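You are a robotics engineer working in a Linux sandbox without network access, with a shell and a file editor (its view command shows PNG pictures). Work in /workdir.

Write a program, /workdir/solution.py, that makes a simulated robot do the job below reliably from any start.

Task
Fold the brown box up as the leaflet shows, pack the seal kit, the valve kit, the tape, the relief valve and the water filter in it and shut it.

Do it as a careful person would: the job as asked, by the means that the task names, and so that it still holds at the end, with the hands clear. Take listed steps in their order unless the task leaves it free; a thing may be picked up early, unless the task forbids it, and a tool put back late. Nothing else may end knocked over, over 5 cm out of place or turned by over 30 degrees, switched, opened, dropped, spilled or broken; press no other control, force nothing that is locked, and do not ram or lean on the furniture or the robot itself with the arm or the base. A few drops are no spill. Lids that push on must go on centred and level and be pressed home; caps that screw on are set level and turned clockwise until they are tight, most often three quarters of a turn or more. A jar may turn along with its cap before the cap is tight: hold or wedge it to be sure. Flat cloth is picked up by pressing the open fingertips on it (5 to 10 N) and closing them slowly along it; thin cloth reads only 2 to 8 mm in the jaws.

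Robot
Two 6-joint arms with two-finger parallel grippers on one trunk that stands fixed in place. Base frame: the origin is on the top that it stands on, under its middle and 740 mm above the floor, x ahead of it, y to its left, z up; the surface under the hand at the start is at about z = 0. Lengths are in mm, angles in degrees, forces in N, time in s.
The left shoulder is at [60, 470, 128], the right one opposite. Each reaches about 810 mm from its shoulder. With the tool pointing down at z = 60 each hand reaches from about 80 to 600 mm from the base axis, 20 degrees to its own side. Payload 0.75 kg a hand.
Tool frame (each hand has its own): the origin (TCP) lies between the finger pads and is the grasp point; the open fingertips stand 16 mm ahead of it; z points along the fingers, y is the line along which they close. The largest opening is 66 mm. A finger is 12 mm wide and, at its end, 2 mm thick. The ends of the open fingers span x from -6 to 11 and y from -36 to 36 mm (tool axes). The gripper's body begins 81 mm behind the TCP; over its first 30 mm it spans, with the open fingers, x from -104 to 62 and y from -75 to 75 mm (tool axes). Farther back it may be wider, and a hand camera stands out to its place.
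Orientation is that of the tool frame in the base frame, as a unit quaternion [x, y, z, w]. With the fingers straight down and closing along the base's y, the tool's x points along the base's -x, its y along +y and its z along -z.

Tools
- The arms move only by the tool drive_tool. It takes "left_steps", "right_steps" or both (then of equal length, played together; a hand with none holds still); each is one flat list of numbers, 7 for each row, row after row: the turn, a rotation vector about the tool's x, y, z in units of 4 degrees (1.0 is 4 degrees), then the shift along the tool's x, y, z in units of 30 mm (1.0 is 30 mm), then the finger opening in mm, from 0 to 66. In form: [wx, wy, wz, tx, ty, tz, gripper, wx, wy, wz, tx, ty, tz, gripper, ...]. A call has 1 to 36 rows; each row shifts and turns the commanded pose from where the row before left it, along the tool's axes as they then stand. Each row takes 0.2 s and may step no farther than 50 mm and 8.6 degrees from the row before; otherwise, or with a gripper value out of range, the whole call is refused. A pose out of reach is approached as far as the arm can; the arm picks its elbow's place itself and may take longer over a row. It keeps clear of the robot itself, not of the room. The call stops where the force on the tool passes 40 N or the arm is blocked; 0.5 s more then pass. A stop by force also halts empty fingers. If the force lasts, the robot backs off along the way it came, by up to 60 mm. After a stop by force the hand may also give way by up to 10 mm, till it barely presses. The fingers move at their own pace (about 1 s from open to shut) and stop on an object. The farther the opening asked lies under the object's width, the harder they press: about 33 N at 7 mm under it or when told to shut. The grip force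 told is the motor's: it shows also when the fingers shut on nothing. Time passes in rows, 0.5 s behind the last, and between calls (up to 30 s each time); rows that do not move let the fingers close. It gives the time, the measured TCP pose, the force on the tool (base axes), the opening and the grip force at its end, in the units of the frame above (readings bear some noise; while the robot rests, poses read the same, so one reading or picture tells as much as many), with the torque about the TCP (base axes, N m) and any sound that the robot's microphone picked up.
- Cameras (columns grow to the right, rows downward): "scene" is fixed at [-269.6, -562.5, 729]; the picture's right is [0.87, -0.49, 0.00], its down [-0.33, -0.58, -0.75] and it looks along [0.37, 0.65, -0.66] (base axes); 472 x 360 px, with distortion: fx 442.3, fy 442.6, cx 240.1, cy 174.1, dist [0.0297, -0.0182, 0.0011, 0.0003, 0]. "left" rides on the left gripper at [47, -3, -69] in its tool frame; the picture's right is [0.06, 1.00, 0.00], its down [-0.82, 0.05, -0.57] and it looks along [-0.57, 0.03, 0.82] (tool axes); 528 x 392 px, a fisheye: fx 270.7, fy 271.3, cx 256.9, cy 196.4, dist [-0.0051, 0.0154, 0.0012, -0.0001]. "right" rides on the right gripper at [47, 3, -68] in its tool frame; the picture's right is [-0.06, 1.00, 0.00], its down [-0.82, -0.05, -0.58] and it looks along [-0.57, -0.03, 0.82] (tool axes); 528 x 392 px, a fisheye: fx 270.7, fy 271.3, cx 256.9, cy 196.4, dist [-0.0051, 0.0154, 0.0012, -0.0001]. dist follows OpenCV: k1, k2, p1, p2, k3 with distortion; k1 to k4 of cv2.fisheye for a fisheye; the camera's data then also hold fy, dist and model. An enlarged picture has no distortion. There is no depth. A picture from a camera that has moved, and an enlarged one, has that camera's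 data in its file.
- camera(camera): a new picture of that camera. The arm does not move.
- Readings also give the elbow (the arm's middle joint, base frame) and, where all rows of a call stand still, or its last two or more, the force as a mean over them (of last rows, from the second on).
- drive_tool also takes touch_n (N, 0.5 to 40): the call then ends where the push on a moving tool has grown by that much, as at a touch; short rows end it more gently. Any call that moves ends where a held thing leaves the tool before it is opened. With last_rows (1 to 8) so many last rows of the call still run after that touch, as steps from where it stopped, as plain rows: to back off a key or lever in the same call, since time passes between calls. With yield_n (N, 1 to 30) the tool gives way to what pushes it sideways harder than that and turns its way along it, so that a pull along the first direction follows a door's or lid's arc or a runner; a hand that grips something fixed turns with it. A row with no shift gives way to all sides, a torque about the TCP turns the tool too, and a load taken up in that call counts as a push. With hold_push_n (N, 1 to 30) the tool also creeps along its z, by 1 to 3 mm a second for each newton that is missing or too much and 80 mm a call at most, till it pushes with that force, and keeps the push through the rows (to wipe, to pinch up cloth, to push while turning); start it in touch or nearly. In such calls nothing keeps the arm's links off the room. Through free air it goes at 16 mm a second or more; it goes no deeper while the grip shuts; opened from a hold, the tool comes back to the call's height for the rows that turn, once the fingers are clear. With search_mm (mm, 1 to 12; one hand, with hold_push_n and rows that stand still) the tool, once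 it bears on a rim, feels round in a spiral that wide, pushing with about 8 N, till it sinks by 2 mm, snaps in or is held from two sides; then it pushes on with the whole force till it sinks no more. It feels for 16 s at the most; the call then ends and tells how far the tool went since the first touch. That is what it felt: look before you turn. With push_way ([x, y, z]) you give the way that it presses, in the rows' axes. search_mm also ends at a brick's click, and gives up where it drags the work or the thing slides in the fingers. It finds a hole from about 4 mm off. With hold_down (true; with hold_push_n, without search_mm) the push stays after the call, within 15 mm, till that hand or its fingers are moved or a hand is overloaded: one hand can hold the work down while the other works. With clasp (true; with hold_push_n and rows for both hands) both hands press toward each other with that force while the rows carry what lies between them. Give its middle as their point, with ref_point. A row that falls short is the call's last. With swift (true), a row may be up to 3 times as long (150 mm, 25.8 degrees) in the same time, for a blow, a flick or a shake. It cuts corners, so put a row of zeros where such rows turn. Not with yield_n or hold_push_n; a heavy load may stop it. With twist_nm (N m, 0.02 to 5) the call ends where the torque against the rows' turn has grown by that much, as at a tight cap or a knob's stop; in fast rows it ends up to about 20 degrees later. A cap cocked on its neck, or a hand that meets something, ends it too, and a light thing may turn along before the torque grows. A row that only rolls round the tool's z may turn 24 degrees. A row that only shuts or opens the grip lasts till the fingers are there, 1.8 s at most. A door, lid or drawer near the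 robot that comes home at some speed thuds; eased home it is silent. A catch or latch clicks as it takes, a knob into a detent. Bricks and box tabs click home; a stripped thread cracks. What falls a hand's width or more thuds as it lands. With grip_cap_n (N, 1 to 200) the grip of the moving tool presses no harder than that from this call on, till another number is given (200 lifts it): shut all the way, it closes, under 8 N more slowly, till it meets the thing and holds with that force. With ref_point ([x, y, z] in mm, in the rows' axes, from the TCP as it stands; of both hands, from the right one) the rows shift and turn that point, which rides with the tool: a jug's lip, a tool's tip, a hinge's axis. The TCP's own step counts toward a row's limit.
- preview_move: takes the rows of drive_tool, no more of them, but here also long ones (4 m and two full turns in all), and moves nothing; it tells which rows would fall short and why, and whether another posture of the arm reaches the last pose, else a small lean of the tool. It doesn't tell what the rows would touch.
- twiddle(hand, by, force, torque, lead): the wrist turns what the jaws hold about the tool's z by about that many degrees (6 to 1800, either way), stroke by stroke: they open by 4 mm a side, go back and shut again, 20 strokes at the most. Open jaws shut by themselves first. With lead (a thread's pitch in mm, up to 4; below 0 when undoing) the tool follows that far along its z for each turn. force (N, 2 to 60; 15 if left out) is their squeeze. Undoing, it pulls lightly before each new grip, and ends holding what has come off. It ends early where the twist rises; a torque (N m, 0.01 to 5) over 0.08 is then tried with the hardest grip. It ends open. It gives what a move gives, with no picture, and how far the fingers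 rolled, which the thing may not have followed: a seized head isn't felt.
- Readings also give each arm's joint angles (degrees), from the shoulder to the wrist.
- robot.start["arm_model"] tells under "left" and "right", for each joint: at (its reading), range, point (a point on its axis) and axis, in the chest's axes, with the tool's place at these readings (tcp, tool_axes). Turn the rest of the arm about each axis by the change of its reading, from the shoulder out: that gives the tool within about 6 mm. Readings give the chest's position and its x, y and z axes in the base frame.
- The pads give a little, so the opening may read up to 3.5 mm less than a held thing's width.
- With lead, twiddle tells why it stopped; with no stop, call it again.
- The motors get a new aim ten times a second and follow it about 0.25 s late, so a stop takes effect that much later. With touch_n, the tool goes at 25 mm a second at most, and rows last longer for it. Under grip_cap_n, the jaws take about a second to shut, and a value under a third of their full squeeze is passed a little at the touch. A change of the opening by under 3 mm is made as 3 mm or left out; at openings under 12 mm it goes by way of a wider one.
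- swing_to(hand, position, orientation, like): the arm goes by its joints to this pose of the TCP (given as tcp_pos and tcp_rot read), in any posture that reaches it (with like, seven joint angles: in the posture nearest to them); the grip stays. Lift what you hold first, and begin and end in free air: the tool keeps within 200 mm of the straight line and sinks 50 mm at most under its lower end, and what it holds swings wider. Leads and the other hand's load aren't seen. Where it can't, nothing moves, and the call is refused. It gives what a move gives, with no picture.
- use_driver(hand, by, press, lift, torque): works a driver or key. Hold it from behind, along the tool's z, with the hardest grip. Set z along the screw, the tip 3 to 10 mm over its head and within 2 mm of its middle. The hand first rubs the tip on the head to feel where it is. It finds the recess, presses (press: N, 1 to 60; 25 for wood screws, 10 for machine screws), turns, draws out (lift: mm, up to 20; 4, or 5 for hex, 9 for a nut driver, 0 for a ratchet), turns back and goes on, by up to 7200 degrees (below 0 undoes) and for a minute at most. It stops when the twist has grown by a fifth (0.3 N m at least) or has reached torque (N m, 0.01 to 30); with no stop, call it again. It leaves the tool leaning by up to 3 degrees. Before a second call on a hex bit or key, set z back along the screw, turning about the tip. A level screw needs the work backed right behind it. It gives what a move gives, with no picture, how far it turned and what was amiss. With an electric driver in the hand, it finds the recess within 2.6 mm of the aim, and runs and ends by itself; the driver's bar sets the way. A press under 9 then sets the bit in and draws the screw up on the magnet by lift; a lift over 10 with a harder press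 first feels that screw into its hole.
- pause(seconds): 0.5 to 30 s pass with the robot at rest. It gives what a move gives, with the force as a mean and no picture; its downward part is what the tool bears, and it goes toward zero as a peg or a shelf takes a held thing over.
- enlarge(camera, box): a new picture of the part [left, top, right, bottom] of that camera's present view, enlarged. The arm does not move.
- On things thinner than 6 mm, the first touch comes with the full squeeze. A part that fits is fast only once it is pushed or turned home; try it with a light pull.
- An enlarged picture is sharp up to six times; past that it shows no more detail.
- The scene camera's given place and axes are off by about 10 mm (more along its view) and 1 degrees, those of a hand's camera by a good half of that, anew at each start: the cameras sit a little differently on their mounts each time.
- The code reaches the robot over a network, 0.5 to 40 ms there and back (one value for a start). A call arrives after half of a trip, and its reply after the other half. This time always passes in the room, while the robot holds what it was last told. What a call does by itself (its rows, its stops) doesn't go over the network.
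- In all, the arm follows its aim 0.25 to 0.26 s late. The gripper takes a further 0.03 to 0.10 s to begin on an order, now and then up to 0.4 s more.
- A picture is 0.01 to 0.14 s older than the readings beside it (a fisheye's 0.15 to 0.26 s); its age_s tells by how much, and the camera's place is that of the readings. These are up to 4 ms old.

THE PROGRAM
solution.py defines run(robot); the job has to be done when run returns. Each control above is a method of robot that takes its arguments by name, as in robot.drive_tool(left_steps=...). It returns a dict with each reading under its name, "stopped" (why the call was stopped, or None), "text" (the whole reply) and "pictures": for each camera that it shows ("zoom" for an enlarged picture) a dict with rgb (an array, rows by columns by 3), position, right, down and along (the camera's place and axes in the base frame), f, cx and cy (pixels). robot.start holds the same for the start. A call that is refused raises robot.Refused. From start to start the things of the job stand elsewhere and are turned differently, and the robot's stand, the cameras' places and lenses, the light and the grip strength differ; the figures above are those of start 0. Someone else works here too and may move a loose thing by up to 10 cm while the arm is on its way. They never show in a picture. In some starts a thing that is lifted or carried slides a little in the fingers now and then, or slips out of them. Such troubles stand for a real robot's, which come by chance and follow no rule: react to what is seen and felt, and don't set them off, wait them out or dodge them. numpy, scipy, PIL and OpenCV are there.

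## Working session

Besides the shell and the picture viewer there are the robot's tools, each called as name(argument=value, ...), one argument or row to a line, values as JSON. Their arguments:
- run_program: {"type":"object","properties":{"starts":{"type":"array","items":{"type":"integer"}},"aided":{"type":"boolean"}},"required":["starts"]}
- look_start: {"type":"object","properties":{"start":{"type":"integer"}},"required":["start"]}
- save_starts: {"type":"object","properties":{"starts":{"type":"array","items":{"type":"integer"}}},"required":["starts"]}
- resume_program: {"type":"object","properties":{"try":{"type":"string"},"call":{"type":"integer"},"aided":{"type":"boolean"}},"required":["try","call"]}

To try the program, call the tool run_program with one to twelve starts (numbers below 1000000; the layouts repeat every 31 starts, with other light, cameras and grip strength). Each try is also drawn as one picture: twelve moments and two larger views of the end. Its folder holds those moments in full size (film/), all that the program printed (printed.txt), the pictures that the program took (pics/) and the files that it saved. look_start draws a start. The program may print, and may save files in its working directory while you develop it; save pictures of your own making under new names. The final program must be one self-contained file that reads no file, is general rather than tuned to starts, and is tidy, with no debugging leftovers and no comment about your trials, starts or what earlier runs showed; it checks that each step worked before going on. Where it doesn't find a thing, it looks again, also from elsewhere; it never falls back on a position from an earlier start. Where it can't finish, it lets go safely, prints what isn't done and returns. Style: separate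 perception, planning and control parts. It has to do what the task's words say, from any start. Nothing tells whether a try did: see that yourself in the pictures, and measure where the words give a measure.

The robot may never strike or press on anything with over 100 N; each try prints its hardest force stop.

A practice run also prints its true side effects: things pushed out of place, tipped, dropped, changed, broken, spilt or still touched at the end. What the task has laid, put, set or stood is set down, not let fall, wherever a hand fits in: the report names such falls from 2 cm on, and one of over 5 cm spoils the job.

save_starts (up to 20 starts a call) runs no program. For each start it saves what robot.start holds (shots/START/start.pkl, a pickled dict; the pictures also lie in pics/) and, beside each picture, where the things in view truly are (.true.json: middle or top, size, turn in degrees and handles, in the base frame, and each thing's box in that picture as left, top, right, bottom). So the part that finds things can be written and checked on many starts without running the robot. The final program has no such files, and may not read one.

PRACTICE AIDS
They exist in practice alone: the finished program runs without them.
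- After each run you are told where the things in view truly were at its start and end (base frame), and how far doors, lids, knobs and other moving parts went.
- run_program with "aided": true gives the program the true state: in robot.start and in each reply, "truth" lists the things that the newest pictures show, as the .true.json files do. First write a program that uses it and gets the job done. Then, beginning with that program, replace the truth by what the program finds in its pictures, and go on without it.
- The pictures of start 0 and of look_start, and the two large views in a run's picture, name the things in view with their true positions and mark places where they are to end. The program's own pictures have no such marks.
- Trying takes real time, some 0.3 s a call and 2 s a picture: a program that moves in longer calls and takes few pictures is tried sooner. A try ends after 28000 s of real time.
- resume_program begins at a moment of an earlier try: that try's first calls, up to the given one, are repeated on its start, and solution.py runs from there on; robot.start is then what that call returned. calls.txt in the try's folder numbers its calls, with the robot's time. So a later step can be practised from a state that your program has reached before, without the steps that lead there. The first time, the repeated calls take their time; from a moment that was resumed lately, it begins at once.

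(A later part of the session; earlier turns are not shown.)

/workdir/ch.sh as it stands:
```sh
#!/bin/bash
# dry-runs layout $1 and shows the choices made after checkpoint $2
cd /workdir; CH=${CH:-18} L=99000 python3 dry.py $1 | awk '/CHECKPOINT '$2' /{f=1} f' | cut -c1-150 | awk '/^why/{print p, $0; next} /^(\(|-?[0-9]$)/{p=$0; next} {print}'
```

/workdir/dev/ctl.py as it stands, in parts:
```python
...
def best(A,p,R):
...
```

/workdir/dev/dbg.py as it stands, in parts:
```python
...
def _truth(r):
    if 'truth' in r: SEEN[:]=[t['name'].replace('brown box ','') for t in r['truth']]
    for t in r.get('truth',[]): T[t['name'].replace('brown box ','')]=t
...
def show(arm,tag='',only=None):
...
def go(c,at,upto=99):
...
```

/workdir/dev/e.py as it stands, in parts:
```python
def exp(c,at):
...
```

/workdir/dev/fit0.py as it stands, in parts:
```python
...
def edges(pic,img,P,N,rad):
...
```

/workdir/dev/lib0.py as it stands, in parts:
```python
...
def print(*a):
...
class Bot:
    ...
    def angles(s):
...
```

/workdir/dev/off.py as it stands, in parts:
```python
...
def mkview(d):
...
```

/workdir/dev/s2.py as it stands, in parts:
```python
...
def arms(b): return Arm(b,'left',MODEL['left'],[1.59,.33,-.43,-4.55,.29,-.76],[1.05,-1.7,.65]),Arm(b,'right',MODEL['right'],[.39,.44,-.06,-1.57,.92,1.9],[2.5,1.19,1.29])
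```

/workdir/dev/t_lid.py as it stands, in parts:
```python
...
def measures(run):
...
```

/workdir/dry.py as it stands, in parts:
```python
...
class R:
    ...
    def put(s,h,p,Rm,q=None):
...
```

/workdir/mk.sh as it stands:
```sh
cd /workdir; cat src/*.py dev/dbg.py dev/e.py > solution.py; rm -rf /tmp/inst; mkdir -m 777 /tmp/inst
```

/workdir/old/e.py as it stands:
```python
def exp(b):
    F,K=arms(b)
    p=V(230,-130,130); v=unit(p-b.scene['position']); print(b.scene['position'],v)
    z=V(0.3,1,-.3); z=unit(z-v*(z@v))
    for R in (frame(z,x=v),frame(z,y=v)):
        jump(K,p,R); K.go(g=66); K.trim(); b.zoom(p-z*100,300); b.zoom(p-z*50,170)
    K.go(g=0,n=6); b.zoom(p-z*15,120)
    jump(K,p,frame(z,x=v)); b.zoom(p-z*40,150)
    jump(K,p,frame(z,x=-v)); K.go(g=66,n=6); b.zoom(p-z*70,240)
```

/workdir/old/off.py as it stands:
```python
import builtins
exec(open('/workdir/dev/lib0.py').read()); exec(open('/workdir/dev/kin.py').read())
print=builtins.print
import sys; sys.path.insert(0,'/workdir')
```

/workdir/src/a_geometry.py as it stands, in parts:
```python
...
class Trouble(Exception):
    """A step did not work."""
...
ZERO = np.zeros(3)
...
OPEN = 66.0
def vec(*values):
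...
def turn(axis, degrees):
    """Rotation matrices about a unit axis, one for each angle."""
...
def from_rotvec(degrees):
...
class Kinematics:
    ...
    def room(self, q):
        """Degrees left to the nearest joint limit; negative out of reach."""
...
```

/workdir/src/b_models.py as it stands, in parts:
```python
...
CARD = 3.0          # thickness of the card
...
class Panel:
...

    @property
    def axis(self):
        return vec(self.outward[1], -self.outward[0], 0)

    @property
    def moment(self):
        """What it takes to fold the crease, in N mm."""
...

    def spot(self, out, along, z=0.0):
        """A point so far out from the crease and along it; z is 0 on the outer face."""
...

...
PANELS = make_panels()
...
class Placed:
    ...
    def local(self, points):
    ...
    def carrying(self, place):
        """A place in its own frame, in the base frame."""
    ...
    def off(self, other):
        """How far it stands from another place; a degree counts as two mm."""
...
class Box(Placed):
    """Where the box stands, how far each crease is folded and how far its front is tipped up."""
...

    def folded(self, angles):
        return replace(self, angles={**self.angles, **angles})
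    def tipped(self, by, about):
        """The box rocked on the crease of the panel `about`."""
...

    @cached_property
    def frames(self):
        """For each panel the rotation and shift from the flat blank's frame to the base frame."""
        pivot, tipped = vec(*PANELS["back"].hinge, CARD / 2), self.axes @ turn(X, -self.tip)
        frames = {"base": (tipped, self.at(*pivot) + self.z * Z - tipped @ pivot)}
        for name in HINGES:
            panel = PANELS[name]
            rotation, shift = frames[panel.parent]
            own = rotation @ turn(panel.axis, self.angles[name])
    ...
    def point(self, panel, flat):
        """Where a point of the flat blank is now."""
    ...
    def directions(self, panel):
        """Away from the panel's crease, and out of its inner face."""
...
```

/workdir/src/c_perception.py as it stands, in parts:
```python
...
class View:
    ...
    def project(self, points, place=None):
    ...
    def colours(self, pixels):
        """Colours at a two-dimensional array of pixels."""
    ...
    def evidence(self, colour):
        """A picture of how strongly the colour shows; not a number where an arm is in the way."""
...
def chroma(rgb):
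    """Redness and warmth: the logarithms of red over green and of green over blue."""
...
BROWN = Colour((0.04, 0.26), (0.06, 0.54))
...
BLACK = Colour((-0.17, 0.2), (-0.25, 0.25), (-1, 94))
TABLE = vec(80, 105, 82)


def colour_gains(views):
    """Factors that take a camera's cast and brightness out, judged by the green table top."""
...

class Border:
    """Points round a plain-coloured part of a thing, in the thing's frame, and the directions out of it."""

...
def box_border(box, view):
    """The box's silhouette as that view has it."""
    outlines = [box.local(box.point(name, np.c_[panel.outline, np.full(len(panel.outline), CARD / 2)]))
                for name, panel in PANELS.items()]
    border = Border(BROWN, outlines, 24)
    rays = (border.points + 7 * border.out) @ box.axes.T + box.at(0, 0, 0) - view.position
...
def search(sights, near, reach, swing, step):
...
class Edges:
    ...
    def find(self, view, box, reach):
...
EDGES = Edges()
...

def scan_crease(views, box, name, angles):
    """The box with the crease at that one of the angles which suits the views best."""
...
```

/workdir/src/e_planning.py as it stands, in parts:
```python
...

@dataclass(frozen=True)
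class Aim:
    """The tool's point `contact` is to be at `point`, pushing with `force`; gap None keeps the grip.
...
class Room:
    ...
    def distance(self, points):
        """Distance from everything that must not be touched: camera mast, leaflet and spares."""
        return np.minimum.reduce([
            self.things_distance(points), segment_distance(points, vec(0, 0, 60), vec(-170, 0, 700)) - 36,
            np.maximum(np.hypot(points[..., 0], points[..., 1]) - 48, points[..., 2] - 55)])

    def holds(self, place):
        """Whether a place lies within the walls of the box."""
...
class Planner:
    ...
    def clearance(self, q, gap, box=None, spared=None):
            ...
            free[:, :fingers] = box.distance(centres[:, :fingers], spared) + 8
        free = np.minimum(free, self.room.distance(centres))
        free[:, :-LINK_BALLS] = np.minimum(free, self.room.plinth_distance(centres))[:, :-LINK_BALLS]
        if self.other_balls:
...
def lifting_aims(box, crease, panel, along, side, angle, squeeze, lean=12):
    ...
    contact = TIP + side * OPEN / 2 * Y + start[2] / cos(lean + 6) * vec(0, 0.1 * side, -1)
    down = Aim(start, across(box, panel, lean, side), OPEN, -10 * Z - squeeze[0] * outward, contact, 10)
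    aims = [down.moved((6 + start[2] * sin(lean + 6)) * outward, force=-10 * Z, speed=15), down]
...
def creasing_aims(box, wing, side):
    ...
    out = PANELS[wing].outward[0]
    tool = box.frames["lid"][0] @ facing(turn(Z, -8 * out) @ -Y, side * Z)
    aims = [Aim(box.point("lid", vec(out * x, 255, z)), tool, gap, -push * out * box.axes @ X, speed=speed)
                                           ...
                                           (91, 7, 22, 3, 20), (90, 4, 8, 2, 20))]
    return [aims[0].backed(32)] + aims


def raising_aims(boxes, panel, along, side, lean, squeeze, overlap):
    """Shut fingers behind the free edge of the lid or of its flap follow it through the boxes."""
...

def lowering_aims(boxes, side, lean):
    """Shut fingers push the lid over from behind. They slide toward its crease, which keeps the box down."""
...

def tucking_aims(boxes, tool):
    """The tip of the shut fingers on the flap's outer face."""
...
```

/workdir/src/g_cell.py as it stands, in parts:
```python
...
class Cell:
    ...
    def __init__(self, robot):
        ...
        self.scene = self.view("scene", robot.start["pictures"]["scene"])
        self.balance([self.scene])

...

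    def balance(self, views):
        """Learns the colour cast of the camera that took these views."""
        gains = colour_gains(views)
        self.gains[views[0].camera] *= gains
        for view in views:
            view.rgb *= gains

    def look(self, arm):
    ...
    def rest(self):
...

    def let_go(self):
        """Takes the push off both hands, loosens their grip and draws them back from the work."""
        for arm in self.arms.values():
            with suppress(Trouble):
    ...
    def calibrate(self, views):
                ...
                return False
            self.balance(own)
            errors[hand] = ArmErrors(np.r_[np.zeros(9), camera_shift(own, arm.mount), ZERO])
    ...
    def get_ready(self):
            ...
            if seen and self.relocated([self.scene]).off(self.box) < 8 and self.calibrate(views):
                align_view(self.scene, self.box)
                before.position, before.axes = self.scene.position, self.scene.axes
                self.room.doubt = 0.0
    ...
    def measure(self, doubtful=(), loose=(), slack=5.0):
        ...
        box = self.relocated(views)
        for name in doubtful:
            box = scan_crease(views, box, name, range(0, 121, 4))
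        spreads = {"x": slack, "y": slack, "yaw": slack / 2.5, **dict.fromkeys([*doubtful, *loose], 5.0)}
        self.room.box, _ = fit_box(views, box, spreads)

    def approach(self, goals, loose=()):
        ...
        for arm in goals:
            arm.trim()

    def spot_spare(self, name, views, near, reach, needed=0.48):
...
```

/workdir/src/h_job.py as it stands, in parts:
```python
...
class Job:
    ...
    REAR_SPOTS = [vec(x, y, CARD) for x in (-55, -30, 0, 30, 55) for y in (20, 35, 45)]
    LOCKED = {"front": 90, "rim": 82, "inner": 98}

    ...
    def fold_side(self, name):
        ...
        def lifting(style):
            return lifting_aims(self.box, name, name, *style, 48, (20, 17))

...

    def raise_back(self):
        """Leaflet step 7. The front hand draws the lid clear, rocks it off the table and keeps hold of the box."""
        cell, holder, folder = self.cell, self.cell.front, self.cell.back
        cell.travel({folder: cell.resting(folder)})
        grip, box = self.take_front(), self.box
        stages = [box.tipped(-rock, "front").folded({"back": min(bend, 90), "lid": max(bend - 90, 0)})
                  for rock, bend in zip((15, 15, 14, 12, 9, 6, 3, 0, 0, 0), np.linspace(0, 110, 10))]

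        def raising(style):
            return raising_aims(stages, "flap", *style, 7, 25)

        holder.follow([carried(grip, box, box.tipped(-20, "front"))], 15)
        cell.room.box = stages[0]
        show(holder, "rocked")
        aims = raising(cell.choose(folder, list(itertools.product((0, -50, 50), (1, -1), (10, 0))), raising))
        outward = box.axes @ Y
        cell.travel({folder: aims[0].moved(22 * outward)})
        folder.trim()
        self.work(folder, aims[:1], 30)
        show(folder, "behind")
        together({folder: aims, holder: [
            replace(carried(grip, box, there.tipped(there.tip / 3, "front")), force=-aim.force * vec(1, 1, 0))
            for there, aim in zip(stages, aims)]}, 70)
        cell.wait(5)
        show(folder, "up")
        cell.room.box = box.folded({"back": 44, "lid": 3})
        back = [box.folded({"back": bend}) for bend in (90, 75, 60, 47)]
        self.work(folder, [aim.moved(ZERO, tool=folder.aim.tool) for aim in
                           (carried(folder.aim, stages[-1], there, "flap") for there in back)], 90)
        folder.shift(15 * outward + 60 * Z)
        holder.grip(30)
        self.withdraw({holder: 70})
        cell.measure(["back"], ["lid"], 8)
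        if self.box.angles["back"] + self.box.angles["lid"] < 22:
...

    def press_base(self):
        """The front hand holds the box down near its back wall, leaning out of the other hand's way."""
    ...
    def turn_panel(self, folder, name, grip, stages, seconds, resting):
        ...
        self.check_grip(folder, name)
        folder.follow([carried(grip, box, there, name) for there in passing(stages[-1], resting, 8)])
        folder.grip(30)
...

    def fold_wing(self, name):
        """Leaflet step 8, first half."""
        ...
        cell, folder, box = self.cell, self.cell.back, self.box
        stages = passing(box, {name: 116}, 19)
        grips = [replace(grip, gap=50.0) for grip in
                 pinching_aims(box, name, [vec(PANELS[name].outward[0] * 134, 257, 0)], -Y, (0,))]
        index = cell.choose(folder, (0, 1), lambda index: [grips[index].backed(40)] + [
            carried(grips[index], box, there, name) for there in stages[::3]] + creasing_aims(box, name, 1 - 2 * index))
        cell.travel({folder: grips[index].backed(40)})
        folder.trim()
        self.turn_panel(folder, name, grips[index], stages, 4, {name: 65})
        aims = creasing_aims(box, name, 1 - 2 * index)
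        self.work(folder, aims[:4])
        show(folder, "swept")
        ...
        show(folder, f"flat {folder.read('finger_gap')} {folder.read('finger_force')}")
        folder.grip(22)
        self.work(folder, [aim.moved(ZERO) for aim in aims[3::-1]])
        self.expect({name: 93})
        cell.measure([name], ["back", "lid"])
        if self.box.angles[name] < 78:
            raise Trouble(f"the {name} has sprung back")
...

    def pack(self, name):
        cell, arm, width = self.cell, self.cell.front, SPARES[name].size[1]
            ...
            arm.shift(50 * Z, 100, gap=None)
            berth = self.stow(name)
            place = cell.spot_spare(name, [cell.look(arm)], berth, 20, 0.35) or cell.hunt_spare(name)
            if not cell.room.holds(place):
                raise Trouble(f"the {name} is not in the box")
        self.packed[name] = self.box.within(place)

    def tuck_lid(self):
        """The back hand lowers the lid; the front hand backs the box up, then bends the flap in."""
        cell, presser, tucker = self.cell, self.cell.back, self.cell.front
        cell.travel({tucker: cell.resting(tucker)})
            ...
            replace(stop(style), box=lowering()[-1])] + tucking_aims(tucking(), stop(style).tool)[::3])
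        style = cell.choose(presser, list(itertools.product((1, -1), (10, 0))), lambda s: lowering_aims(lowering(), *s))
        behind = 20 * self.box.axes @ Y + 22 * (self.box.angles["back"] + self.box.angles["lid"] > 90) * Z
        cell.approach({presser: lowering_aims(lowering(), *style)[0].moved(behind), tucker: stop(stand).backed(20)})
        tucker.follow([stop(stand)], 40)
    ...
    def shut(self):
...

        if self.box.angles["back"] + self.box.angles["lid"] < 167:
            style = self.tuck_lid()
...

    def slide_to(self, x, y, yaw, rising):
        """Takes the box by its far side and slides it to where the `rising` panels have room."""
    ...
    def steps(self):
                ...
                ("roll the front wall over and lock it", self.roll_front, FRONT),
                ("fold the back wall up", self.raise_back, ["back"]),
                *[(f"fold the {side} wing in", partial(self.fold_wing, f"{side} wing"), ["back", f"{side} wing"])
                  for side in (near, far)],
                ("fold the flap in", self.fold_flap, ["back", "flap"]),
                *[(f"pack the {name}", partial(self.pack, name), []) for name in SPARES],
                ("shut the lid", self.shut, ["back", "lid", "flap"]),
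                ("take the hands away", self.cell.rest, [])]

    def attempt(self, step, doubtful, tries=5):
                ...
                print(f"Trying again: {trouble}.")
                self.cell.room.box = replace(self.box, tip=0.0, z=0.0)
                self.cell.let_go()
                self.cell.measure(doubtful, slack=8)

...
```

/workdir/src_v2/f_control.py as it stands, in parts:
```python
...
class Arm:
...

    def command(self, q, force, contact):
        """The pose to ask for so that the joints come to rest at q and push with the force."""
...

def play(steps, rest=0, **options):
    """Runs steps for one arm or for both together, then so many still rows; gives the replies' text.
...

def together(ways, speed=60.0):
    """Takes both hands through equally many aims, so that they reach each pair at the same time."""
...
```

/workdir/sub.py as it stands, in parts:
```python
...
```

```bash
cd /workdir && python3 - <<'E'
from sub import sub
sub('src/c_perception.py','''class Border:
    """Points round''','''def card_gains(view, box):
    """Factors that take the rest of the cast out, judged by the flat blank."""
    which, pixels, normal = EDGES.find(view, box, 3)
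    redness, warmth = np.median(chroma(view.colours((pixels - 4 * normal)[None])[0]), 0) - CARD_CHROMA
    return np.exp([-redness, 0, warmth]).astype(np.float32)


class Border:
    """Points round''')
sub('src/c_perception.py','''TABLE = vec(80, 105, 82)
''','''TABLE = vec(80, 105, 82)
CARD_CHROMA = vec(0.155, 0.3)
''')
sub('src/b_models.py','''    def spot(self, out, along, z=0.0):''','''    @cached_property
    def ring(self):
        """Points all round it, half way through the card."""
        corners = np.c_[self.outline, np.full(len(self.outline), CARD / 2)]
        return np.vstack([np.linspace(start, end, 1 + int(np.linalg.norm(end - start) / 30), endpoint=False)
                          for start, end in zip(corners, np.roll(corners, -1, 0))])

    def spot(self, out, along, z=0.0):''')
sub('src/c_perception.py','''def scan_crease(views, box, name, angles):''','''class Silhouettes:
    """Compares boxes with the brown parts of some views."""

    SHRINK = 3

    def __init__(self, views):
        self.views, self.weights = views, []
        for view in views:
            brown, lit = view.evidence(BROWN), view.rgb.max(-1) > BROWN.brightness[0]
            signs = np.nan_to_num(np.where(brown == 0, -1.0 * lit, np.sign(brown)))
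            self.weights.append(signs[::self.SHRINK, ::self.SHRINK] / ((signs > 0).sum() / self.SHRINK ** 2 + 2000))

    def overlap(self, box):
        rings = [box.point(name, panel.ring) for name, panel in PANELS.items()]
        total = 0.0
        for view, weights in zip(self.views, self.weights):
            pixels = np.clip(view.project(np.vstack(rings)) / self.SHRINK, -999, 999)
            covered = np.zeros(weights.shape, np.uint8)
            for ring in np.split((16 * pixels).astype(np.int32), np.cumsum([len(ring) for ring in rings[:-1]])):
                cv2.fillPoly(covered, [ring], 1, shift=4)
            total += (weights * covered).sum()
        return total

    def scan(self, box, ranges):
        """The box with that combination of the creases' angles which suits best."""
        def fitness(angles):
            change = sum(abs(angle - box.angles[name]) for name, angle in angles.items())
            return self.overlap(box.folded(angles)) - change / 1e4

        return box.folded(max((dict(zip(ranges, angles)) for angles in itertools.product(*ranges.values())), key=fitness))


def scan_lid(views, box):
    """The box with back wall, lid and flap as the views show them, however they stand."""
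    silhouettes = Silhouettes(views)
    box = silhouettes.scan(box, {"back": range(0, 91, 10), "lid": range(0, 101, 10)})
    for step in (4, 4, 2):
        box = silhouettes.scan(box, {"flap": range(0, 121, 2 * step)})
        box = silhouettes.scan(box, {name: np.clip(box.angles[name] + step * np.arange(-3, 4), 0, most)
                                     for name, most in (("back", 92), ("lid", 110))})
    return box


def scan_crease(views, box, name, angles):''')
sub('src/c_perception.py','''    outlines = [box.local(box.point(name, np.c_[panel.outline, np.full(len(panel.outline), CARD / 2)]))
                for name, panel in PANELS.items()]
    border = Border(BROWN, outlines, 24)''','''    border = Border(BROWN, [box.local(box.point(name, panel.ring)) for name, panel in PANELS.items()], 31)''')
sub('src/g_cell.py','''    def balance(self, views):
        """Learns the colour cast of the camera that took these views."""
        gains = colour_gains(views)
''','''    def balance(self, views, gains):
        """Corrects the colours of these views and of all that their camera takes from now on."""
''')
sub('src/g_cell.py','self.balance([self.scene])','self.balance([self.scene], colour_gains([self.scene]))')
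sub('src/g_cell.py','self.balance(own)','self.balance(own, colour_gains(own))')
sub('src/g_cell.py','''        for view in views:
            view.rgb *= gains
''','''        for view in views:
            view.rgb, view.maps = view.rgb * gains, {}
''')
sub('src/g_cell.py','''                align_view(self.scene, self.box)
''','''                self.balance([before, self.scene], card_gains(self.scene, align_view(self.scene, self.box)))
''')
sub('src/c_perception.py','''def card_gains(view, box):
    """Factors that take the rest of the cast out, judged by the flat blank."""
    which, pixels, normal = EDGES.find(view, box, 3)
''','''def card_gains(view, edges):
    """Factors that take the rest of the cast out, judged by the card inside these edges."""
    _, pixels, normal = edges
''')
E
cat > /tmp/a.py <<'E'
exec(open('/workdir/dev/t_lid.py').read())
for s in (49,62,100,105,109,143):
    out=[]; t=time.time(); k=0
    for n,V,b,ta,T in measures(f'059_start{s}'):
        if b.angles['back']+b.angles['lid']<10 or 'lid' not in ta: continue
        tb=T['brown box']; 
        if k==0: off=vec(b.x,b.y,b.yaw)-vec(*tb['centre'][:2],tb['yaw']); off[1]=0
        b=Box(*(vec(*tb['centre'][:2],tb['yaw'])+off),b.angles).folded({'back':60,'lid':50})
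        r=scan_lid([mkview(d) for d in V],b); k+=1
        e=[r.angles[m]-ta[m] if m in ta else np.nan for m in('back','lid','flap')]
        out.append(f"{n}:"+(f"{e[0]:.0f},{e[1]:.0f},{e[2]:.0f}".replace('nan','-') if np.nanmax(np.abs(e)*[1,1,.5])<=8 else '**'+' '.join(f"{r.angles[m]:.0f}/{ta.get(m,-99):.0f}" for m in('back','lid','flap'))))
    print(s,round((time.time()-t)/k,1),*out)
E
python3 /tmp/a.py
```

```text
49 0.3 478:-,-6,7 526:1,-1,- 672:1,0,- 683:1,0,4 690:-,6,4 700:**90/90 70/65 36/65 710:0,-6,2
62 0.3 310:-,-4,11 375:3,-6,4 391:3,-4,4 410:5,-6,4 473:3,-4,4 484:-3,4,0 491:-,-4,0 501:**88/90 72/65 32/58 511:-2,-1,3
100 0.3 319:**22/-99 24/6 4/1 397:-5,7,6 472:-2,3,-2 483:-2,3,2 490:-,5,6 504:-,-0,1 510:1,-0,1 518:-,-1,5 530:**36/-99 40/28 64/64 536:**36/42 40/28 56/64 544:-,1,-5 564:2,-3,- 574:-,5,3 580:-4,5,- 587:-4,5,-
105 0.3 334:**8/0 18/27 4/-99 353:4,-5,- 372:4,-5,- 391:**8/0 18/27 4/-99 410:**8/0 18/27 4/-99
109 0.3 276:**14/-99 34/6 0/1 324:2,-3,- 352:1,-4,- 370:4,-4,- 435:4,-6,6 442:-,0,6 452:**90/90 70/66 40/63 464:**84/-99 48/59 56/33
143 0.3 292:-,-6,7 388:**26/32 14/6 48/61 442:**26/32 14/6 48/-99 453:**26/32 14/6 56/61 460:**22/-99 18/6 48/61 474:-,-6,-8 480:-2,2,-4 488:**32/-99 76/77 36/64 500:-,-1,-1 506:**50/49 52/45 44/65 514:**4/-99 82/91 112/128 524:**20/-99 104/102 48/82 536:-,2,-3
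```

```bash
cd /workdir && cat > /tmp/a.py <<'E'
exec(open('/workdir/dev/t_lid.py').read())
for s in (49,62,100,105,109,143):
    out=[]; t=time.time(); k=0
    for n,V,b,ta,T in measures(f'059_start{s}'):
        if b.angles['back']+b.angles['lid']<10 or 'lid' not in ta: continue
        tb=T['brown box']; 
        if k==0: off=vec(b.x,b.y,b.yaw)-vec(*tb['centre'][:2],tb['yaw']); off[1]=0
        b=Box(*(vec(*tb['centre'][:2],tb['yaw'])+off),b.angles).folded({'back':60,'lid':50}); V=[mkview(d) for d in V]
        if s==100: V[2].rgb*=np.float32([.94,1,1])
        r=scan_lid(V,b); k+=1
        r,sp=fit_box(V,r,dict(x=5,y=5,yaw=2,back=8,lid=8,flap=10))
        e=[r.angles[m]-ta[m] if m in ta else np.nan for m in('back','lid','flap')]
        out.append(f"{n}:"+(f"{e[0]:.0f},{e[1]:.0f},{e[2]:.0f}".replace('nan','-') if np.nanmax(np.abs(e)*[1,1,.5])<=8 else '**'+' '.join(f"{r.angles[m]:.0f}/{ta.get(m,-99):.0f}" for m in('back','lid','flap'))))
    print(s,round((time.time()-t)/k,1),*out)
E
python3 /tmp/a.py
```

```text
49 0.5 478:-,1,-3 526:-2,2,- 672:-1,1,- 683:1,0,1 690:-,1,-0 700:**86/90 72/65 43/65 710:8,-6,2
62 0.5 310:-,2,-1 375:4,-5,1 391:-0,1,-4 410:3,-4,2 473:2,-3,2 484:0,0,1 491:-,-3,-1 501:-1,3,-12 511:-2,-0,3
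100 0.4 319:-,-0,1 397:-3,4,6 472:0,-0,-2 483:-2,5,2 490:-,4,15 504:-,-3,2 510:2,-3,3 518:-,-6,5 530:-,3,-4 536:**36/42 38/28 59/64 544:-,1,-7 564:-1,2,- 574:-,6,8 580:3,-5,- 587:6,-3,-
105 0.4 334:2,-4,- 353:2,-3,- 372:2,-3,- 391:2,-3,- 410:2,-3,-
109 0.4 276:-,2,-1 324:3,-3,- 352:4,-4,- 370:3,-1,- 435:5,-6,2 442:-,-5,3 452:**89/90 70/66 44/63 464:**90/-99 49/59 46/33
143 0.4 292:-,-3,3 388:**31/32 8/6 39/61 442:-2,3,- 453:-2,5,-14 460:**28/-99 13/6 36/61 474:-,-7,4 480:3,-3,1 488:**29/-99 87/77 50/64 500:-,1,-1 506:**50/49 51/45 44/65 514:-,-1,1 524:**18/-99 110/102 51/82 536:-,-1,-0
```

```bash
cd /workdir && cat dry.py | head -60; cat dryall.sh; printf 'def exp(c,at):\n    j=go(c,at)\n' > dev/e.py; ./mk.sh; for n in 5 19 0; do CH=2 ./ch.sh $n s10 | head -9; done
```

```text
import sys,os
exec(open('/workdir/dev/off.py').read())
exec(compile(open('/workdir/solution.py').read(),'/workdir/solution.py','exec'))
_d='/tmp/dry'+os.environ.get('D',''); os.makedirs(_d,exist_ok=True); os.chdir(_d)
class R:
    class Refused(Exception): pass
    def __init__(s,st):
        s.start=st; s.r=dict(st); s.K={h:Kinematics(st['arm_model'][h],vec(*st['chest position'])) for h in('left','right')}; s.c={}
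    def put(s,h,p,Rm,q=None):
        K=s.K[h]; s.c[h]=p,Rm; q=K.inverse(p,Rm,np.array(q or s.r[h+'_joint angles'])[K.REAL_JOINTS]*K.signs); q=q+Arm.SAG*(K.weight_levers(q)@Arm.WEIGHTS); p,Rm=K.forward(q)
        s.r[h+'_tcp_pos']=list(p); s.r[h+'_tcp_rot']=list(Rotation.from_matrix(Rm).as_quat()); s.r[h+'_joint angles']=list(np.insert(q*K.signs,2,0))
    def out(s,t=0): s.r['time']+=t+.5; return dict(s.r,text='click click',stopped=None)
    def drive_tool(s,**k):
        n=0
        for h in('left','right'):
            for i,w in enumerate(np.reshape(k.get(h+'_steps',[]),(-1,7))):
                assert np.linalg.norm(w[:3])*4<8.6 and np.linalg.norm(w[3:6])*30<50
                p,Rm=s.c[h]; s.put(h,p+Rm@w[3:6]*30,Rm@from_rotvec(w[:3]*4)); s.r[h+'_finger_gap']=max(w[6],MING[0]); n=i+1
        return s.out(n*.2)
    def swing_to(s,hand,position,orientation,like=None):
        s.put(hand,np.array(position),Rotation.from_quat(orientation).as_matrix(),like); return s.out(1)
    def pause(s,**k): return s.out()
    def camera(s,camera): return {'pictures':s.start['pictures']}
    def enlarge(s,**k): return {'pictures':{'zoom':s.start['pictures']['scene']}}
def _ready(c):
    c.room.box=box=true_box(); aided_room(c); c.back,c.front=sorted(c.arms.values(),key=lambda arm:-box.local(arm.kinematics.shoulder)[1])
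    c.room.doubt=25
    for a in c.arms.values(): a.swing(Planner(a,c.room).raised(a.q,30))
    c.rest(); n=len(c.view_blank()); c.rest(); c.room.doubt=0
    if n<10: note('EXC views',n)
Cell.get_ready=_ready
def _find(c,name,*a):
    t=T[name]; return a[1] if a and c.room.holds(a[1]) else Placed(*t['centre'][:2],t['yaw']+(0 if 'kit' in name else 90))
Cell.find_spare=Cell.spot_spare=_find
if not os.path.exists('/tmp/layouts.pkl'): pickle.dump({k:{n:l[0][1] for n,l in v.items()} for k,v in layouts().items()},open('/tmp/layouts.pkl','wb'))
LAY=pickle.load(open('/tmp/layouts.pkl','rb'))
for k,p in {2:(-190,-7,89),11:(-198,13,88),16:(-205,-22,95)}.items(): LAY[k]['box leaflet']=dict(name='box leaflet',centre=[*p[:2],130],yaw=p[2])
checkpoint=lambda c,n: note('CHECKPOINT',n,round(c.link.readings['time']))
DRY=True
MING=[5.5]; _pack=Job.pack
def _dpack(s,n): MING[0]=SPARES[n].size[1]; _pack(s,n); MING[0]=5.5
Job.pack=_dpack
for n in sys.argv[1:]:
    st,tr=shot(n); st['truth']=list(LAY[int(n)%31].values()); T.clear(); open('out.txt','w'); run(R(st))
    print('==',n,''.join(l[:200] for l in open('out.txt') if ' #' not in l or os.environ.get('V'))[-int(os.environ.get('L',1500)):])
#!/bin/bash
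# dry-runs the given layouts (default all) and prints, per layout, the best pair merits, berths and any exception
cd /workdir; all=(${@:-$(seq 0 30)}); h=$(( (${#all[@]}+1)/2 ))
(D=a L=99999 python3 dry.py ${all[@]:0:$h} > /tmp/a.txt & D=b L=99999 python3 dry.py ${all[@]:$h} > /tmp/b.txt; wait)
cat /tmp/a.txt /tmp/b.txt | awk '/^==/{printf "\n%s:",$2} /^pair|^slide|^merit/{if($2>-50&&$2<'${M:-11}')printf " %s@%s",$2,s} /^CHECK/{s=$2} /^berth/{if($NF<14)printf " b%s",$NF} /^EXC|^TROUBLE/{printf " %s",substr($0,1,90)}' | grep -v ':$'; echo
CHECKPOINT s10 320
0 why l . box37:1 box37:1 box37:3 box37:5 box37:6 box37:8 box37:9 . box37:13 box37:5 box37:5 box37:5 box37:5
1 why l . box39:17 . ./e-100 ./e-2 . . box32:14 . . . box34:13 box34:12 box34:12
merit -2.4 0
CHECKPOINT s11 356
0 why l ./e-100 box39:17/e-100 . . . . . box36:14 ./e-100 ./e-100 ./e-100 box34:13/e-100 box34:12/e-100 box34:12/e-100
1 why l . box37:1 box37:1 box37:3 box37:5 box37:6 box37:8 box37:9 thing39:13 thing39:-4 box37:5 box37:5 box37:5 box37:5
merit -7.1 1
0 why l ./e-100 box39:17/e-100 . . . . . box36:14 ./e-100 ./e-100 ./e-100 box34:13/e-100 box34:12/e-100 box34:12/e-100
CHECKPOINT s10 336
0 why l . box37:1 box37:1 box37:3 box37:5 box37:6 box37:8 box37:9 . box37:13 box37:5 box37:5 box37:5 box37:5
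1 why l . box39:17 . ./e-100 . . . box32:14 . ./e-2 . box34:13 box34:12 box34:12
merit -2.3 0
CHECKPOINT s11 372
0 why l ./e-100 box39:17/e-100 . . . . . box36:14 ./e-100 ./e-100 ./e-100 box34:13/e-100 box34:12/e-100 box34:12/e-100
1 why l . box37:1 box37:1 box37:3 box37:5 box37:6 box37:8 box37:9 thing39:9 thing39:-8 box37:5 box37:5 box37:5 box37:5
merit -11.0 1
0 why l ./e-100 box39:17/e-100 . . . . . box36:14 ./e-100 ./e-100 ./e-100 box34:13/e-100 box34:12/e-100 box34:12/e-100
CHECKPOINT s10 346
0 why l . box37:1 box37:1 box37:3 box37:5 box37:6 box37:8 box37:9 . box37:13 box37:5 box37:5 box37:5 box37:5
1 why l . box39:17 . . ./e-100 plinth39:17 . box32:14 . . . box34:13 box34:12 box34:12
merit -2.4 0
CHECKPOINT s11 382
0 why l ./e-100 box39:17/e-100 . . . . . box36:14 ./e-100 ./e-2 ./e-100 box34:13/e-100 box34:12/e-100 box34:12/e-100
1 why l . box37:1 box37:1 box37:3 box37:5 box37:6 box37:8 box37:9 . thing39:-1 box37:5 box37:5 box37:5 box37:5
merit -3.8 1
CHECKPOINT s12 413
```

```bash
cd /workdir && rm -rf src_v3 && cp -r src src_v3 && python3 - <<'E'
from sub import sub
import re
def between(f,a,b,new):
    p='/workdir/'+f; s=open(p).read(); i=s.index(a); j=s.index(b,i); open(p,'w').write(s[:i]+new+s[j:])
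open('/workdir/sub.py','a').write('''
def between(f,a,b,new):
    p='/workdir/'+f; s=open(p).read(); assert s.count(a)==1,(a,s.count(a)); i=s.index(a); j=s.index(b,i+1) if b else len(s); open(p,'w').write(s[:i]+new+s[j:])
''')
J='src/h_job.py'; P='src/e_planning.py'; C='src/g_cell.py'; F='src/f_control.py'
sub(J,'48, (20, 17))','48, (27, 22))')
sub(P,'OPEN, -10 * Z - squeeze[0] * outward','OPEN, -7 * Z - squeeze[0] * outward')
between(J,'    def raise_back(self):','    def press_base(self):','''    def raise_back(self):
        """Leaflet step 7. The front hand rocks the lid off the table, the back hand draws it up by its flap."""
        cell, holder, folder = self.cell, self.cell.front, self.cell.back
        cell.travel({folder: cell.resting(folder)})
        hold, level = self.take_front(), self.box
        cell.room.box = level.tipped(-20, "front")
        holder.follow([carried(hold, level, self.box)], 15)
        show(holder, "rocked")

        def motion(style):
            aims = drawing_aims(self.box, *style)
            return [aims[0].backed(40)] + aims

        style = cell.choose(folder, list(itertools.product((0, -60, 60), range(10), (18, 28))), motion)
        cell.approach({folder: motion(style)[0]}, ["back"])
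        aims = drawing_aims(self.box, *style)
        folder.follow([aims[0].moved(ZERO)])
        folder.grip(0)
        show(folder, "grip")
        self.check_grip(folder, "flap")
        together({folder: aims[1:], holder: [replace(carried(holder.aim, self.box, aim.box), force=aim.force * vec(-1, -1, 0))
                                             for aim in aims[1:]]}, 70)
        show(folder, "up")
        self.check_grip(folder, "flap")
        self.release_panel(folder, "flap", {"back": 42, "lid": self.box.angles["lid"], "flap": 0})
        holder.follow([holder.aim.moved(ZERO)])
        holder.grip(30)
        self.withdraw({holder: 70})
        cell.measure(["lid"], slack=8)
        if self.box.angles["back"] < 15 or self.box.angles["back"] + self.box.angles["lid"] < 32:
            raise Trouble("the back wall does not stand")

''')
between(J,'''        folder.follow([carried(grip, box, there, name) for there in passing(stages[-1], resting, 8)])''','''    def fold_wing(self, name):''','''        self.release_panel(folder, name, resting)

    def release_panel(self, folder, name, resting):
        """Takes a held panel to where it rests and lets it go."""
        held = folder.aim
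        folder.follow([carried(held, held.box, there, name) for there in passing(held.box, resting, 8)])
        self.cell.room.box = folder.aim.box
        folder.grip(30)
        folder.follow([folder.aim.backed(32)])
        show(folder, "off")

''')
between(P,'def raising_aims(','def lowering_aims(','''def drawing_aims(box, along, index, bend):
    """The flap of the rocked box is pinched, bent up a little, and drawn round the back crease as the box comes level.

    The pull keeps the lid's own crease straight.
    """
    start = box.folded({"flap": bend})
    grip = pinching_aims(start, "flap", [vec(along, 312, 0)], -Y, (0, -20, 20, -40, 40))[index]
    stages = passing(start, {"back": 88, "lid": box.angles["lid"] + 12, "flap": -8}, 10)
    aims = [carried(grip, start, there.tipped(-box.tip * level, "front"), "flap")
            for there, level in zip(stages[1:], (0, 0.1, 0.2, 0.4, 0.6, 0.8, 1, 1, 1))]
    return [replace(grip, gap=OPEN)] + [replace(aim, force=4 * aim.box.directions("lid")[0]) for aim in aims]


''')
between(P,'''    tool = box.frames["lid"][0] @ facing(turn(Z, -8 * out) @ -Y, side * Z)''','''    return [aims[0].backed(32)] + aims''','''    aims = [Aim(box.point("lid", vec(out * x, 255, z)), box.frames["lid"][0] @ facing(turn(Z, -lean * out) @ -Y, side * Z),
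                gap, -push * out * box.axes @ X, speed=20 if push else 60)
            for x, z, lean, gap, push in ((143, 7, 1, 44, 0), (125, 7, 8, 44, 0), (92, 8, 8, 44, 4),
                                          (90, 7, 8, 22, 3), (89, 3, 8, 5, 2))]
''')
# mast in read space
between(P,'''        return np.minimum.reduce([
            self.things_distance(points), segment_distance''','''    def holds(self''','''        return np.minimum(self.things_distance(points), mast_distance(points))

''')
sub(P,'''@dataclass
class Room:''','''def mast_distance(points):
    return np.minimum(segment_distance(points, vec(0, 0, 60), vec(-170, 0, 700)) - 36,
                      np.maximum(np.hypot(points[..., 0], points[..., 1]) - 48, points[..., 2] - 55))


@dataclass
class Room:''')
sub(P,'''        free = np.minimum(free, self.room.distance(centres))
''','''        free = np.minimum.reduce([free, self.room.distance(centres), mast_distance(self.arm.as_read(centres)) - 3])
''')
sub(F,'''    def command(self, q, force, contact):''','''    def as_read(self, points):
        """About where the robot itself takes these points of the arm to be."""
        shoulder = self.kinematics.shoulder
        return (points - self.errors.base - shoulder) @ turn(Z, self.errors.joints[0]) + shoulder

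    def command(self, q, force, contact):''')
sub(C,'''        for name in doubtful:
            box = scan_crease(views, box, name, range(0, 121, 4))
        spreads = {"x": slack, "y": slack, "yaw": slack / 2.5, **dict.fromkeys([*doubtful, *loose], 5.0)}
''','''        for name in doubtful:
            box = scan_lid(views, box) if name == "lid" else scan_crease(views, box, name, range(0, 121, 4))
        spreads = {"x": slack, "y": slack, "yaw": slack / 2.5, **dict.fromkeys([*doubtful, *loose], 5.0),
                   **dict.fromkeys(["back", "lid", "flap"] if "lid" in doubtful else [], 8.0)}
''')
E
sed -n '/^def play/,/^def together/p' src/f_control.py >/dev/null; grep -h "out of reach" runs/0[3-6]*/out.txt | sed 's/[0-9.]\+/N/g' | sort | uniq -c | sort -rn | cut -c1-260 | head
```

```text
      7   ! ["right hand out of reach, approached as far as the arm can: row N (row N: the arm would meet the robot's body; short by N mm and N degrees)"]
      2   ! ['left hand out of reach, approached as far as the arm can: row N (row N: the arm would meet the other arm; short by N mm and N degrees)']
```

```bash
cd /workdir && python3 - <<'E'
from sub import sub,between
J='src/h_job.py'; P='src/e_planning.py'; C='src/g_cell.py'; F='src/f_control.py'
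between(J,'    def raise_back(self):','    def press_base(self):','''    def draw_lid_up(self):
        """The back hand takes the lid of the rocked box by its flap and swings it up."""
        cell, holder, folder = self.cell, self.cell.front, self.cell.back

        def motion(style):
            aims = drawing_aims(self.box, *style)
            return [aims[0].backed(40)] + aims

        style = cell.choose(folder, list(itertools.product((0, -60, 60), range(10), (18, 28))), motion)
        cell.approach({folder: motion(style)[0]}, ["back"])
        grip, *aims = drawing_aims(self.box, *style)
        folder.follow([grip])
        folder.grip(0)
        show(folder, "grip")
        self.check_grip(folder, "flap")
        together({folder: aims, holder: [replace(carried(holder.aim, self.box, aim.box), force=aim.force * vec(-1, -1, 0))
                                         for aim in aims]}, 70)
        show(folder, "up")
        self.check_grip(folder, "flap")
        self.release_panel(folder, "flap", {"back": 42, "lid": self.box.angles["lid"], "flap": 0})

    def raise_back(self):
        """Leaflet step 7. The front hand keeps hold of the box and rocks it, which takes the lid off the table."""
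        cell, holder = self.cell, self.cell.front
        cell.travel({cell.back: cell.resting(cell.back)})
        hold, level = replace(self.take_front(), gap=None), self.box
        cell.room.box = level.tipped(-20, "front")
        try:
            holder.follow([carried(hold, level, self.box)], 15)
            show(holder, "rocked")
            self.draw_lid_up()
        except Trouble:
            cell.let_go(cell.back)
            cell.room.box = level
            raise
        finally:
            holder.follow([hold], 30)
        holder.grip(30)
        self.withdraw({holder: 70})
        cell.measure(["lid"], slack=8)
        if self.box.angles["back"] < 15 or self.box.lid_slope < 32:
            raise Trouble("the back wall does not stand")

''')
sub('src/b_models.py','''    def folded(self, angles):''','''    @property
    def lid_slope(self):
        """0 for a lid that lies open and flat, 180 for a shut one."""
        return self.angles["back"] + self.angles["lid"]

    def folded(self, angles):''')
between(P,'def lowering_aims(','def tucking_aims(','''def lowering_aims(boxes, side, lean, tilt):
    """One finger pushes the lid over from behind. The other comes down behind the back wall and keeps the box there."""
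    aims = []
    for box in boxes:
        slope = box.lid_slope
        reach = np.interp(slope, (90, 130, 146, 154, 165, 180), (131, 62, 57, 62, 58, 56))
        force = np.interp(slope, (55, 100), (0, 250)) / reach * box.directions("lid")[1]
        aim = pushing_aim(box, "lid", 0, side, np.interp(slope, (50, 100, 135), (lean, 24, 35)),
                          np.interp(slope, (90, 125), (0, OPEN)), force, 153 - reach)
        aims.append(replace(aim, tool=turn(aim.tool[:, 1], side * tilt) @ aim.tool))
    return aims


''')
between(J,'''        style = cell.choose(presser, list(itertools.product((1, -1), (10, 0)))''','''        cell.approach({presser: lowering_aims''','''        style = cell.choose(presser, self.LOWERING_STYLES, lambda style: lowering_aims(lowering(), *style))
        behind = 20 * self.box.axes @ Y + 22 * (self.box.lid_slope > 90) * Z
''')
sub(J,'''    LOCKED = {''','''    LOWERING_STYLES = list(itertools.product((1, -1), (10, 0), (0, -10, 10, -20, 20)))
    LOCKED = {''')
between(J,'''        if self.box.angles["back"] + self.box.angles["lid"] < 167:''','    def slide_to(','''        if self.box.lid_slope < 167:
            style = self.tuck_lid()
        else:
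            style = cell.choose(presser, self.LOWERING_STYLES, lambda style: [home(style)])
            cell.approach({presser: home(style).moved(65 * Z + 8 * self.box.axes @ Y)})
            presser.shift(-40 * Z)
        for push in (0, 5):
            presser.follow([replace(home(style), force=home(style).force - push * Z)], 20, rest=2)
            show(presser, "home")
            if presser.miss()[2] < 1.5:
                break
        self.expect({"back": 89, "lid": 91, "flap": 90})
        presser.follow([presser.aim.moved(ZERO), presser.aim.backed(70)], 30)
        cell.rest()
        cell.wait(5)
        cell.measure(["lid"])
        if self.box.lid_slope < 175:
            raise Trouble("the lid is not down")

''')
sub(J,'''                ("shut the lid", self.shut, ["back", "lid", "flap"]),
                ("take the hands away", self.cell.rest, [])]''','''                ("shut the lid", self.shut, ["lid"])]''')
sub(J,'self.raise_back, ["back"])','self.raise_back, ["lid"])')
sub(J,'''["back", f"{side} wing"])''','''["lid", f"{side} wing"])''')
sub(J,'''self.fold_flap, ["back", "flap"])''','''self.fold_flap, ["lid", "flap"])''')
sub(J,'''                self.cell.room.box = replace(self.box, tip=0.0, z=0.0)
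                self.cell.let_go()''','''                self.cell.let_go(*self.cell.arms.values())''')
sub(J,'''        cell.let_go()
        with''','''        cell.let_go(*cell.arms.values())
        with''')
sub(C,'''    def let_go(self):
        """Takes the push off both hands, loosens their grip and draws them back from the work."""
        for arm in self.arms.values():''','''    def let_go(self, *arms):
        """Takes the push off these hands, loosens their grip and draws them back from the work."""
        for arm in arms:''')
# stow / put back
between(J,'''        arm.trim()
        arm.follow(motion(side)[:2])''','    def pack(self, name):','''        self.set_down(motion(side)[2])
        return self.box.carrying(berth)

    def set_down(self, put):
        """From above the aim, the front hand lowers its load there and leaves it."""
        arm = self.cell.front
        arm.trim()
        arm.follow([put.backed(70), put.backed(12)])
        arm.trim()
        arm.follow([put], 20)
        gap, arm.load = min(OPEN, arm.read("finger_gap") + 10), None
        show(arm, "put", "x")
        arm.grip(gap, grip_cap_n=200)
        arm.follow([put.backed(70)], 100, rest=1)

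''')
sub(J,'''            berth = self.stow(name)
''','''            try:
                berth = self.stow(name)
            except Trouble:
                if arm.load and arm.grip(0) > width - 8:
                    arm.shift(max(0, 70 - arm.aim.point[2]) * Z, gap=None)
                    cell.travel({arm: take.backed(70, gap=None)})
                    self.set_down(replace(take, gap=None))
                raise
''')
sub(J,'if self.box.angles[name] < 78:','if self.box.angles[name] < 89:')
sub(J,'self.expect({name: 93})','self.expect({name: 96})')
sub(J,'''        folder.grip(22)
        self.work(folder, [aim.moved(ZERO) for aim in aims[3::-1]])
''','''        folder.grip(22)
        show(folder, "open")
        self.work(folder, [aim.moved(ZERO) for aim in aims[3::-1]])
        show(folder, "out")
''')
between(F,'def play(','def together(','''def play(steps, rest=0, leeway=12.0, **options):
    """Runs steps for one arm or for both together, then so many still rows; gives the replies' text.

    Card that comes free of the fingers stops both arms, and so does a row that falls short. The steps then
    go on, unless a load was lost or rows have fallen short by more than the leeway in all.
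    """
    link, count = next(iter(steps)).link, max(map(len, steps.values())) + rest
    steps = {arm: own + own[-1:] * (count - len(own)) for arm, own in steps.items()}
    rows, step_of_row, states = {arm: [] for arm in steps}, [], []
    for index in range(count):
        moves = {arm: arm.advance(*own[index]) for arm, own in steps.items()}
        parts = 1 + int(max(max(np.linalg.norm(shift) / 48, np.linalg.norm(twist) / 8.4)
                            for shift, twist in moves.values()))
        step_of_row += [index] * parts
        states.append([(arm.q, arm.aim, arm.lead, arm.gap, arm.commanded) for arm in link.arms])
        for arm, (shift, twist) in moves.items():
            rows[arm] += [[*(twist / parts / 4), *(shift / parts / 30 @ from_rotvec(twist * k / parts)), arm.gap]
                          for k in range(parts)]
    text = ""
    for first in range(0, len(step_of_row), 36):
        batch = {f"{arm.hand}_steps": np.ravel(own[first:first + 36]).tolist() for arm, own in rows.items()}
        reply = link.call("drive_tool", **batch, **options)
        text, stopped = text + reply["text"], reply["stopped"]
        if not stopped and "out of reach" not in reply["text"]:
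            continue
        row = re.search(r"(?:stopped in|the arm can:) rows? (\\d+)", reply["text"])
        index = step_of_row[:first + (int(row.group(1)) if row else 36)][-1]
        for arm, state in zip(link.arms, states[index]):
            arm.q, arm.aim, arm.lead, arm.gap, arm.commanded = state
            arm.in_step = False
        if stopped:
            left = {arm: steps[arm][index:] if arm in steps else [(arm.q, arm.aim)] for arm in link.arms}
            for arm in link.arms:
                arm.restart(arm.commanded[1])
            if "left the tool" not in stopped:
                raise Trouble(stopped)
            if any(arm.load for arm in steps):
                raise Trouble("a thing has slipped from the fingers")
        else:
            left = {arm: own[index + 1:] for arm, own in steps.items() if index + 1 < count}
            short = re.search(r"short by ([\\d.]+) mm and ([\\d.]+)", reply["text"])
            leeway -= max(1.0, sum(map(float, short.groups()))) if short else 7
            if leeway < 0:
                raise Trouble("a move fell short")
        return text + (play(left, leeway=leeway) if left else "")
    return text


''')
E
./mk.sh; for n in 5 2; do L=99999 python3 dry.py $n | awk '/CHECKPOINT s9 /{f=1} f' | grep -v "CHECKPOINT s1[4-7]" | tr '\n' ';' | cut -c1-900; echo; done
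```

```text
CHECKPOINT s9 290;merit 17.9 -1;merit 16.0 (60, 3, 28);CHECKPOINT s10 319;merit -3.6 0;CHECKPOINT s11 358;merit 5.4 0;CHECKPOINT s12 394;merit 15.0 (40, 1, 30);CHECKPOINT s13 415;merit 16.1 -1;merit 7.1 1;merit 15.5 -1;merit 5.3 1;merit 16.3 1;merit 17.0 1;merit 15.9 1;merit 8.3 1;merit 16.0 -1;merit 16.2 -1;CHECKPOINT s18 511;merit 13.4 (38, -1);merit 16.2 (1, 10, 10);CHECKPOINT s19 553;real 20 cpu 21 [84 171 -11] ;;

CHECKPOINT s9 293;merit 17.9 1;merit 16.0 (-60, 4, 28);CHECKPOINT s10 323;merit -3.7 1;CHECKPOINT s11 361;merit 5.4 1;CHECKPOINT s12 398;merit 15.0 (-40, 0, 30);CHECKPOINT s13 420;merit 16.1 1;merit 5.6 1;merit 15.3 -1;merit 6.9 1;merit 16.7 1;merit 16.9 1;merit 15.9 1;merit 6.7 -1;merit 16.1 1;merit 15.8 1;CHECKPOINT s18 511;merit 13.3 (38, -1);merit 16.3 (-1, 10, -10);CHECKPOINT s19 552;real 18 cpu 19 [186 -96 -165] ;;
```

```bash
cd /workdir && python3 - <<'E'
from sub import sub,between
J='src/h_job.py'
between(J,'''        stages = passing(box, {name: 116}, 19)''','''        self.work(folder, aims[:4])''','''        stages = passing(box, {name: 116}, 19)
        grips = [replace(grip, gap=50.0) for grip in
                 pinching_aims(box, name, [vec(PANELS[name].outward[0] * 134, 257, 0)], -Y, (0, -10, 10))]
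        index = cell.choose(folder, range(6), lambda index: [grips[index].backed(40)] + [
            carried(grips[index], box, there, name) for there in stages[::3]] + creasing_aims(box, name, (-1) ** index))
        cell.travel({folder: grips[index].backed(40)})
        folder.trim()
        self.turn_panel(folder, name, grips[index], stages, 4, {name: 65})
        aims = creasing_aims(box, name, (-1) ** index)
''')
E
./mk.sh; M=6 timeout 560 ./dryall.sh
```

```text
0: b0 -3.5@s10 5.8@s11 4.0@s14
1: -3.3@s10 5.4@s11 5.3@s14
2: -3.3@s10 5.4@s11 5.6@s13
3: b9 -3.3@s10 5.4@s11 5.5@s14
4: -18.8@s10 -18.8@s10 -18.8@s10 -18.8@s10 -18.8@s10 EXC choose:1570 < _dch:2517 < fold_wing:2125 < attempt:2366 < go:2493 < exp:2520 < run:246
5: -3.3@s10 5.4@s11 5.3@s14
6: -3.3@s10 5.4@s11 5.4@s14
7: -3.3@s10 5.4@s11 5.5@s14
8: b7 -3.2@s10 5.8@s11 5.1@s14
9: b8 -3.4@s10 5.6@s11 4.7@s14
10: 4.0@s10
11: -3.3@s10 5.5@s11 5.5@s13
12: b3 -3.7@s10 5.8@s14
13: b8 -18.0@s10 -18.0@s10 -18.0@s10 -18.0@s10 -18.0@s10 EXC choose:1570 < _dch:2517 < fold_wing:2125 < attempt:2366 < go:2493 < exp:2520 < run:246
14: b8 -3.2@s10 5.1@s11 5.0@s14
15: b12 -3.5@s10 5.8@s11 5.9@s14
16: -3.3@s10 5.4@s11 5.5@s13
17: b4 -3.4@s10 5.6@s11 5.4@s14
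18: b8 -3.4@s10 5.7@s11
19: -1.3@cal b4 -3.3@s10 5.4@s11 3.9@s14
20: b13 -3.4@s10 5.5@s11 5.6@s14
21: b7 -3.4@s10 5.5@s11 4.3@s14
22: 2.2@cal b13 -3.2@s10 4.9@s11 5.0@s14
23: b11 -10.2@s10 -10.5@s10 -10.5@s10 -10.5@s10 -10.5@s10 EXC choose:1570 < _dch:2517 < fold_wing:2125 < attempt:2366 < go:2493 < exp:2520 < run:246
24: b12 -3.4@s10 5.6@s11
25: b4 -3.4@s10 5.5@s11 5.4@s14
26: b10 -3.4@s10 5.6@s11 5.0@s14
27: b8 -3.3@s10 5.3@s11 4.7@s14
28: -3.1@s10 -2.9@s11 5.2@s14
29: -7.7@s10 -7.9@s10 -7.9@s10 -7.9@s10 -7.9@s10 EXC choose:1570 < _dch:2517 < fold_wing:2125 < attempt:2366 < go:2493 < exp:2520 < run:246
30: b8 -3.4@s10 5.6@s11 4.7@s14
```

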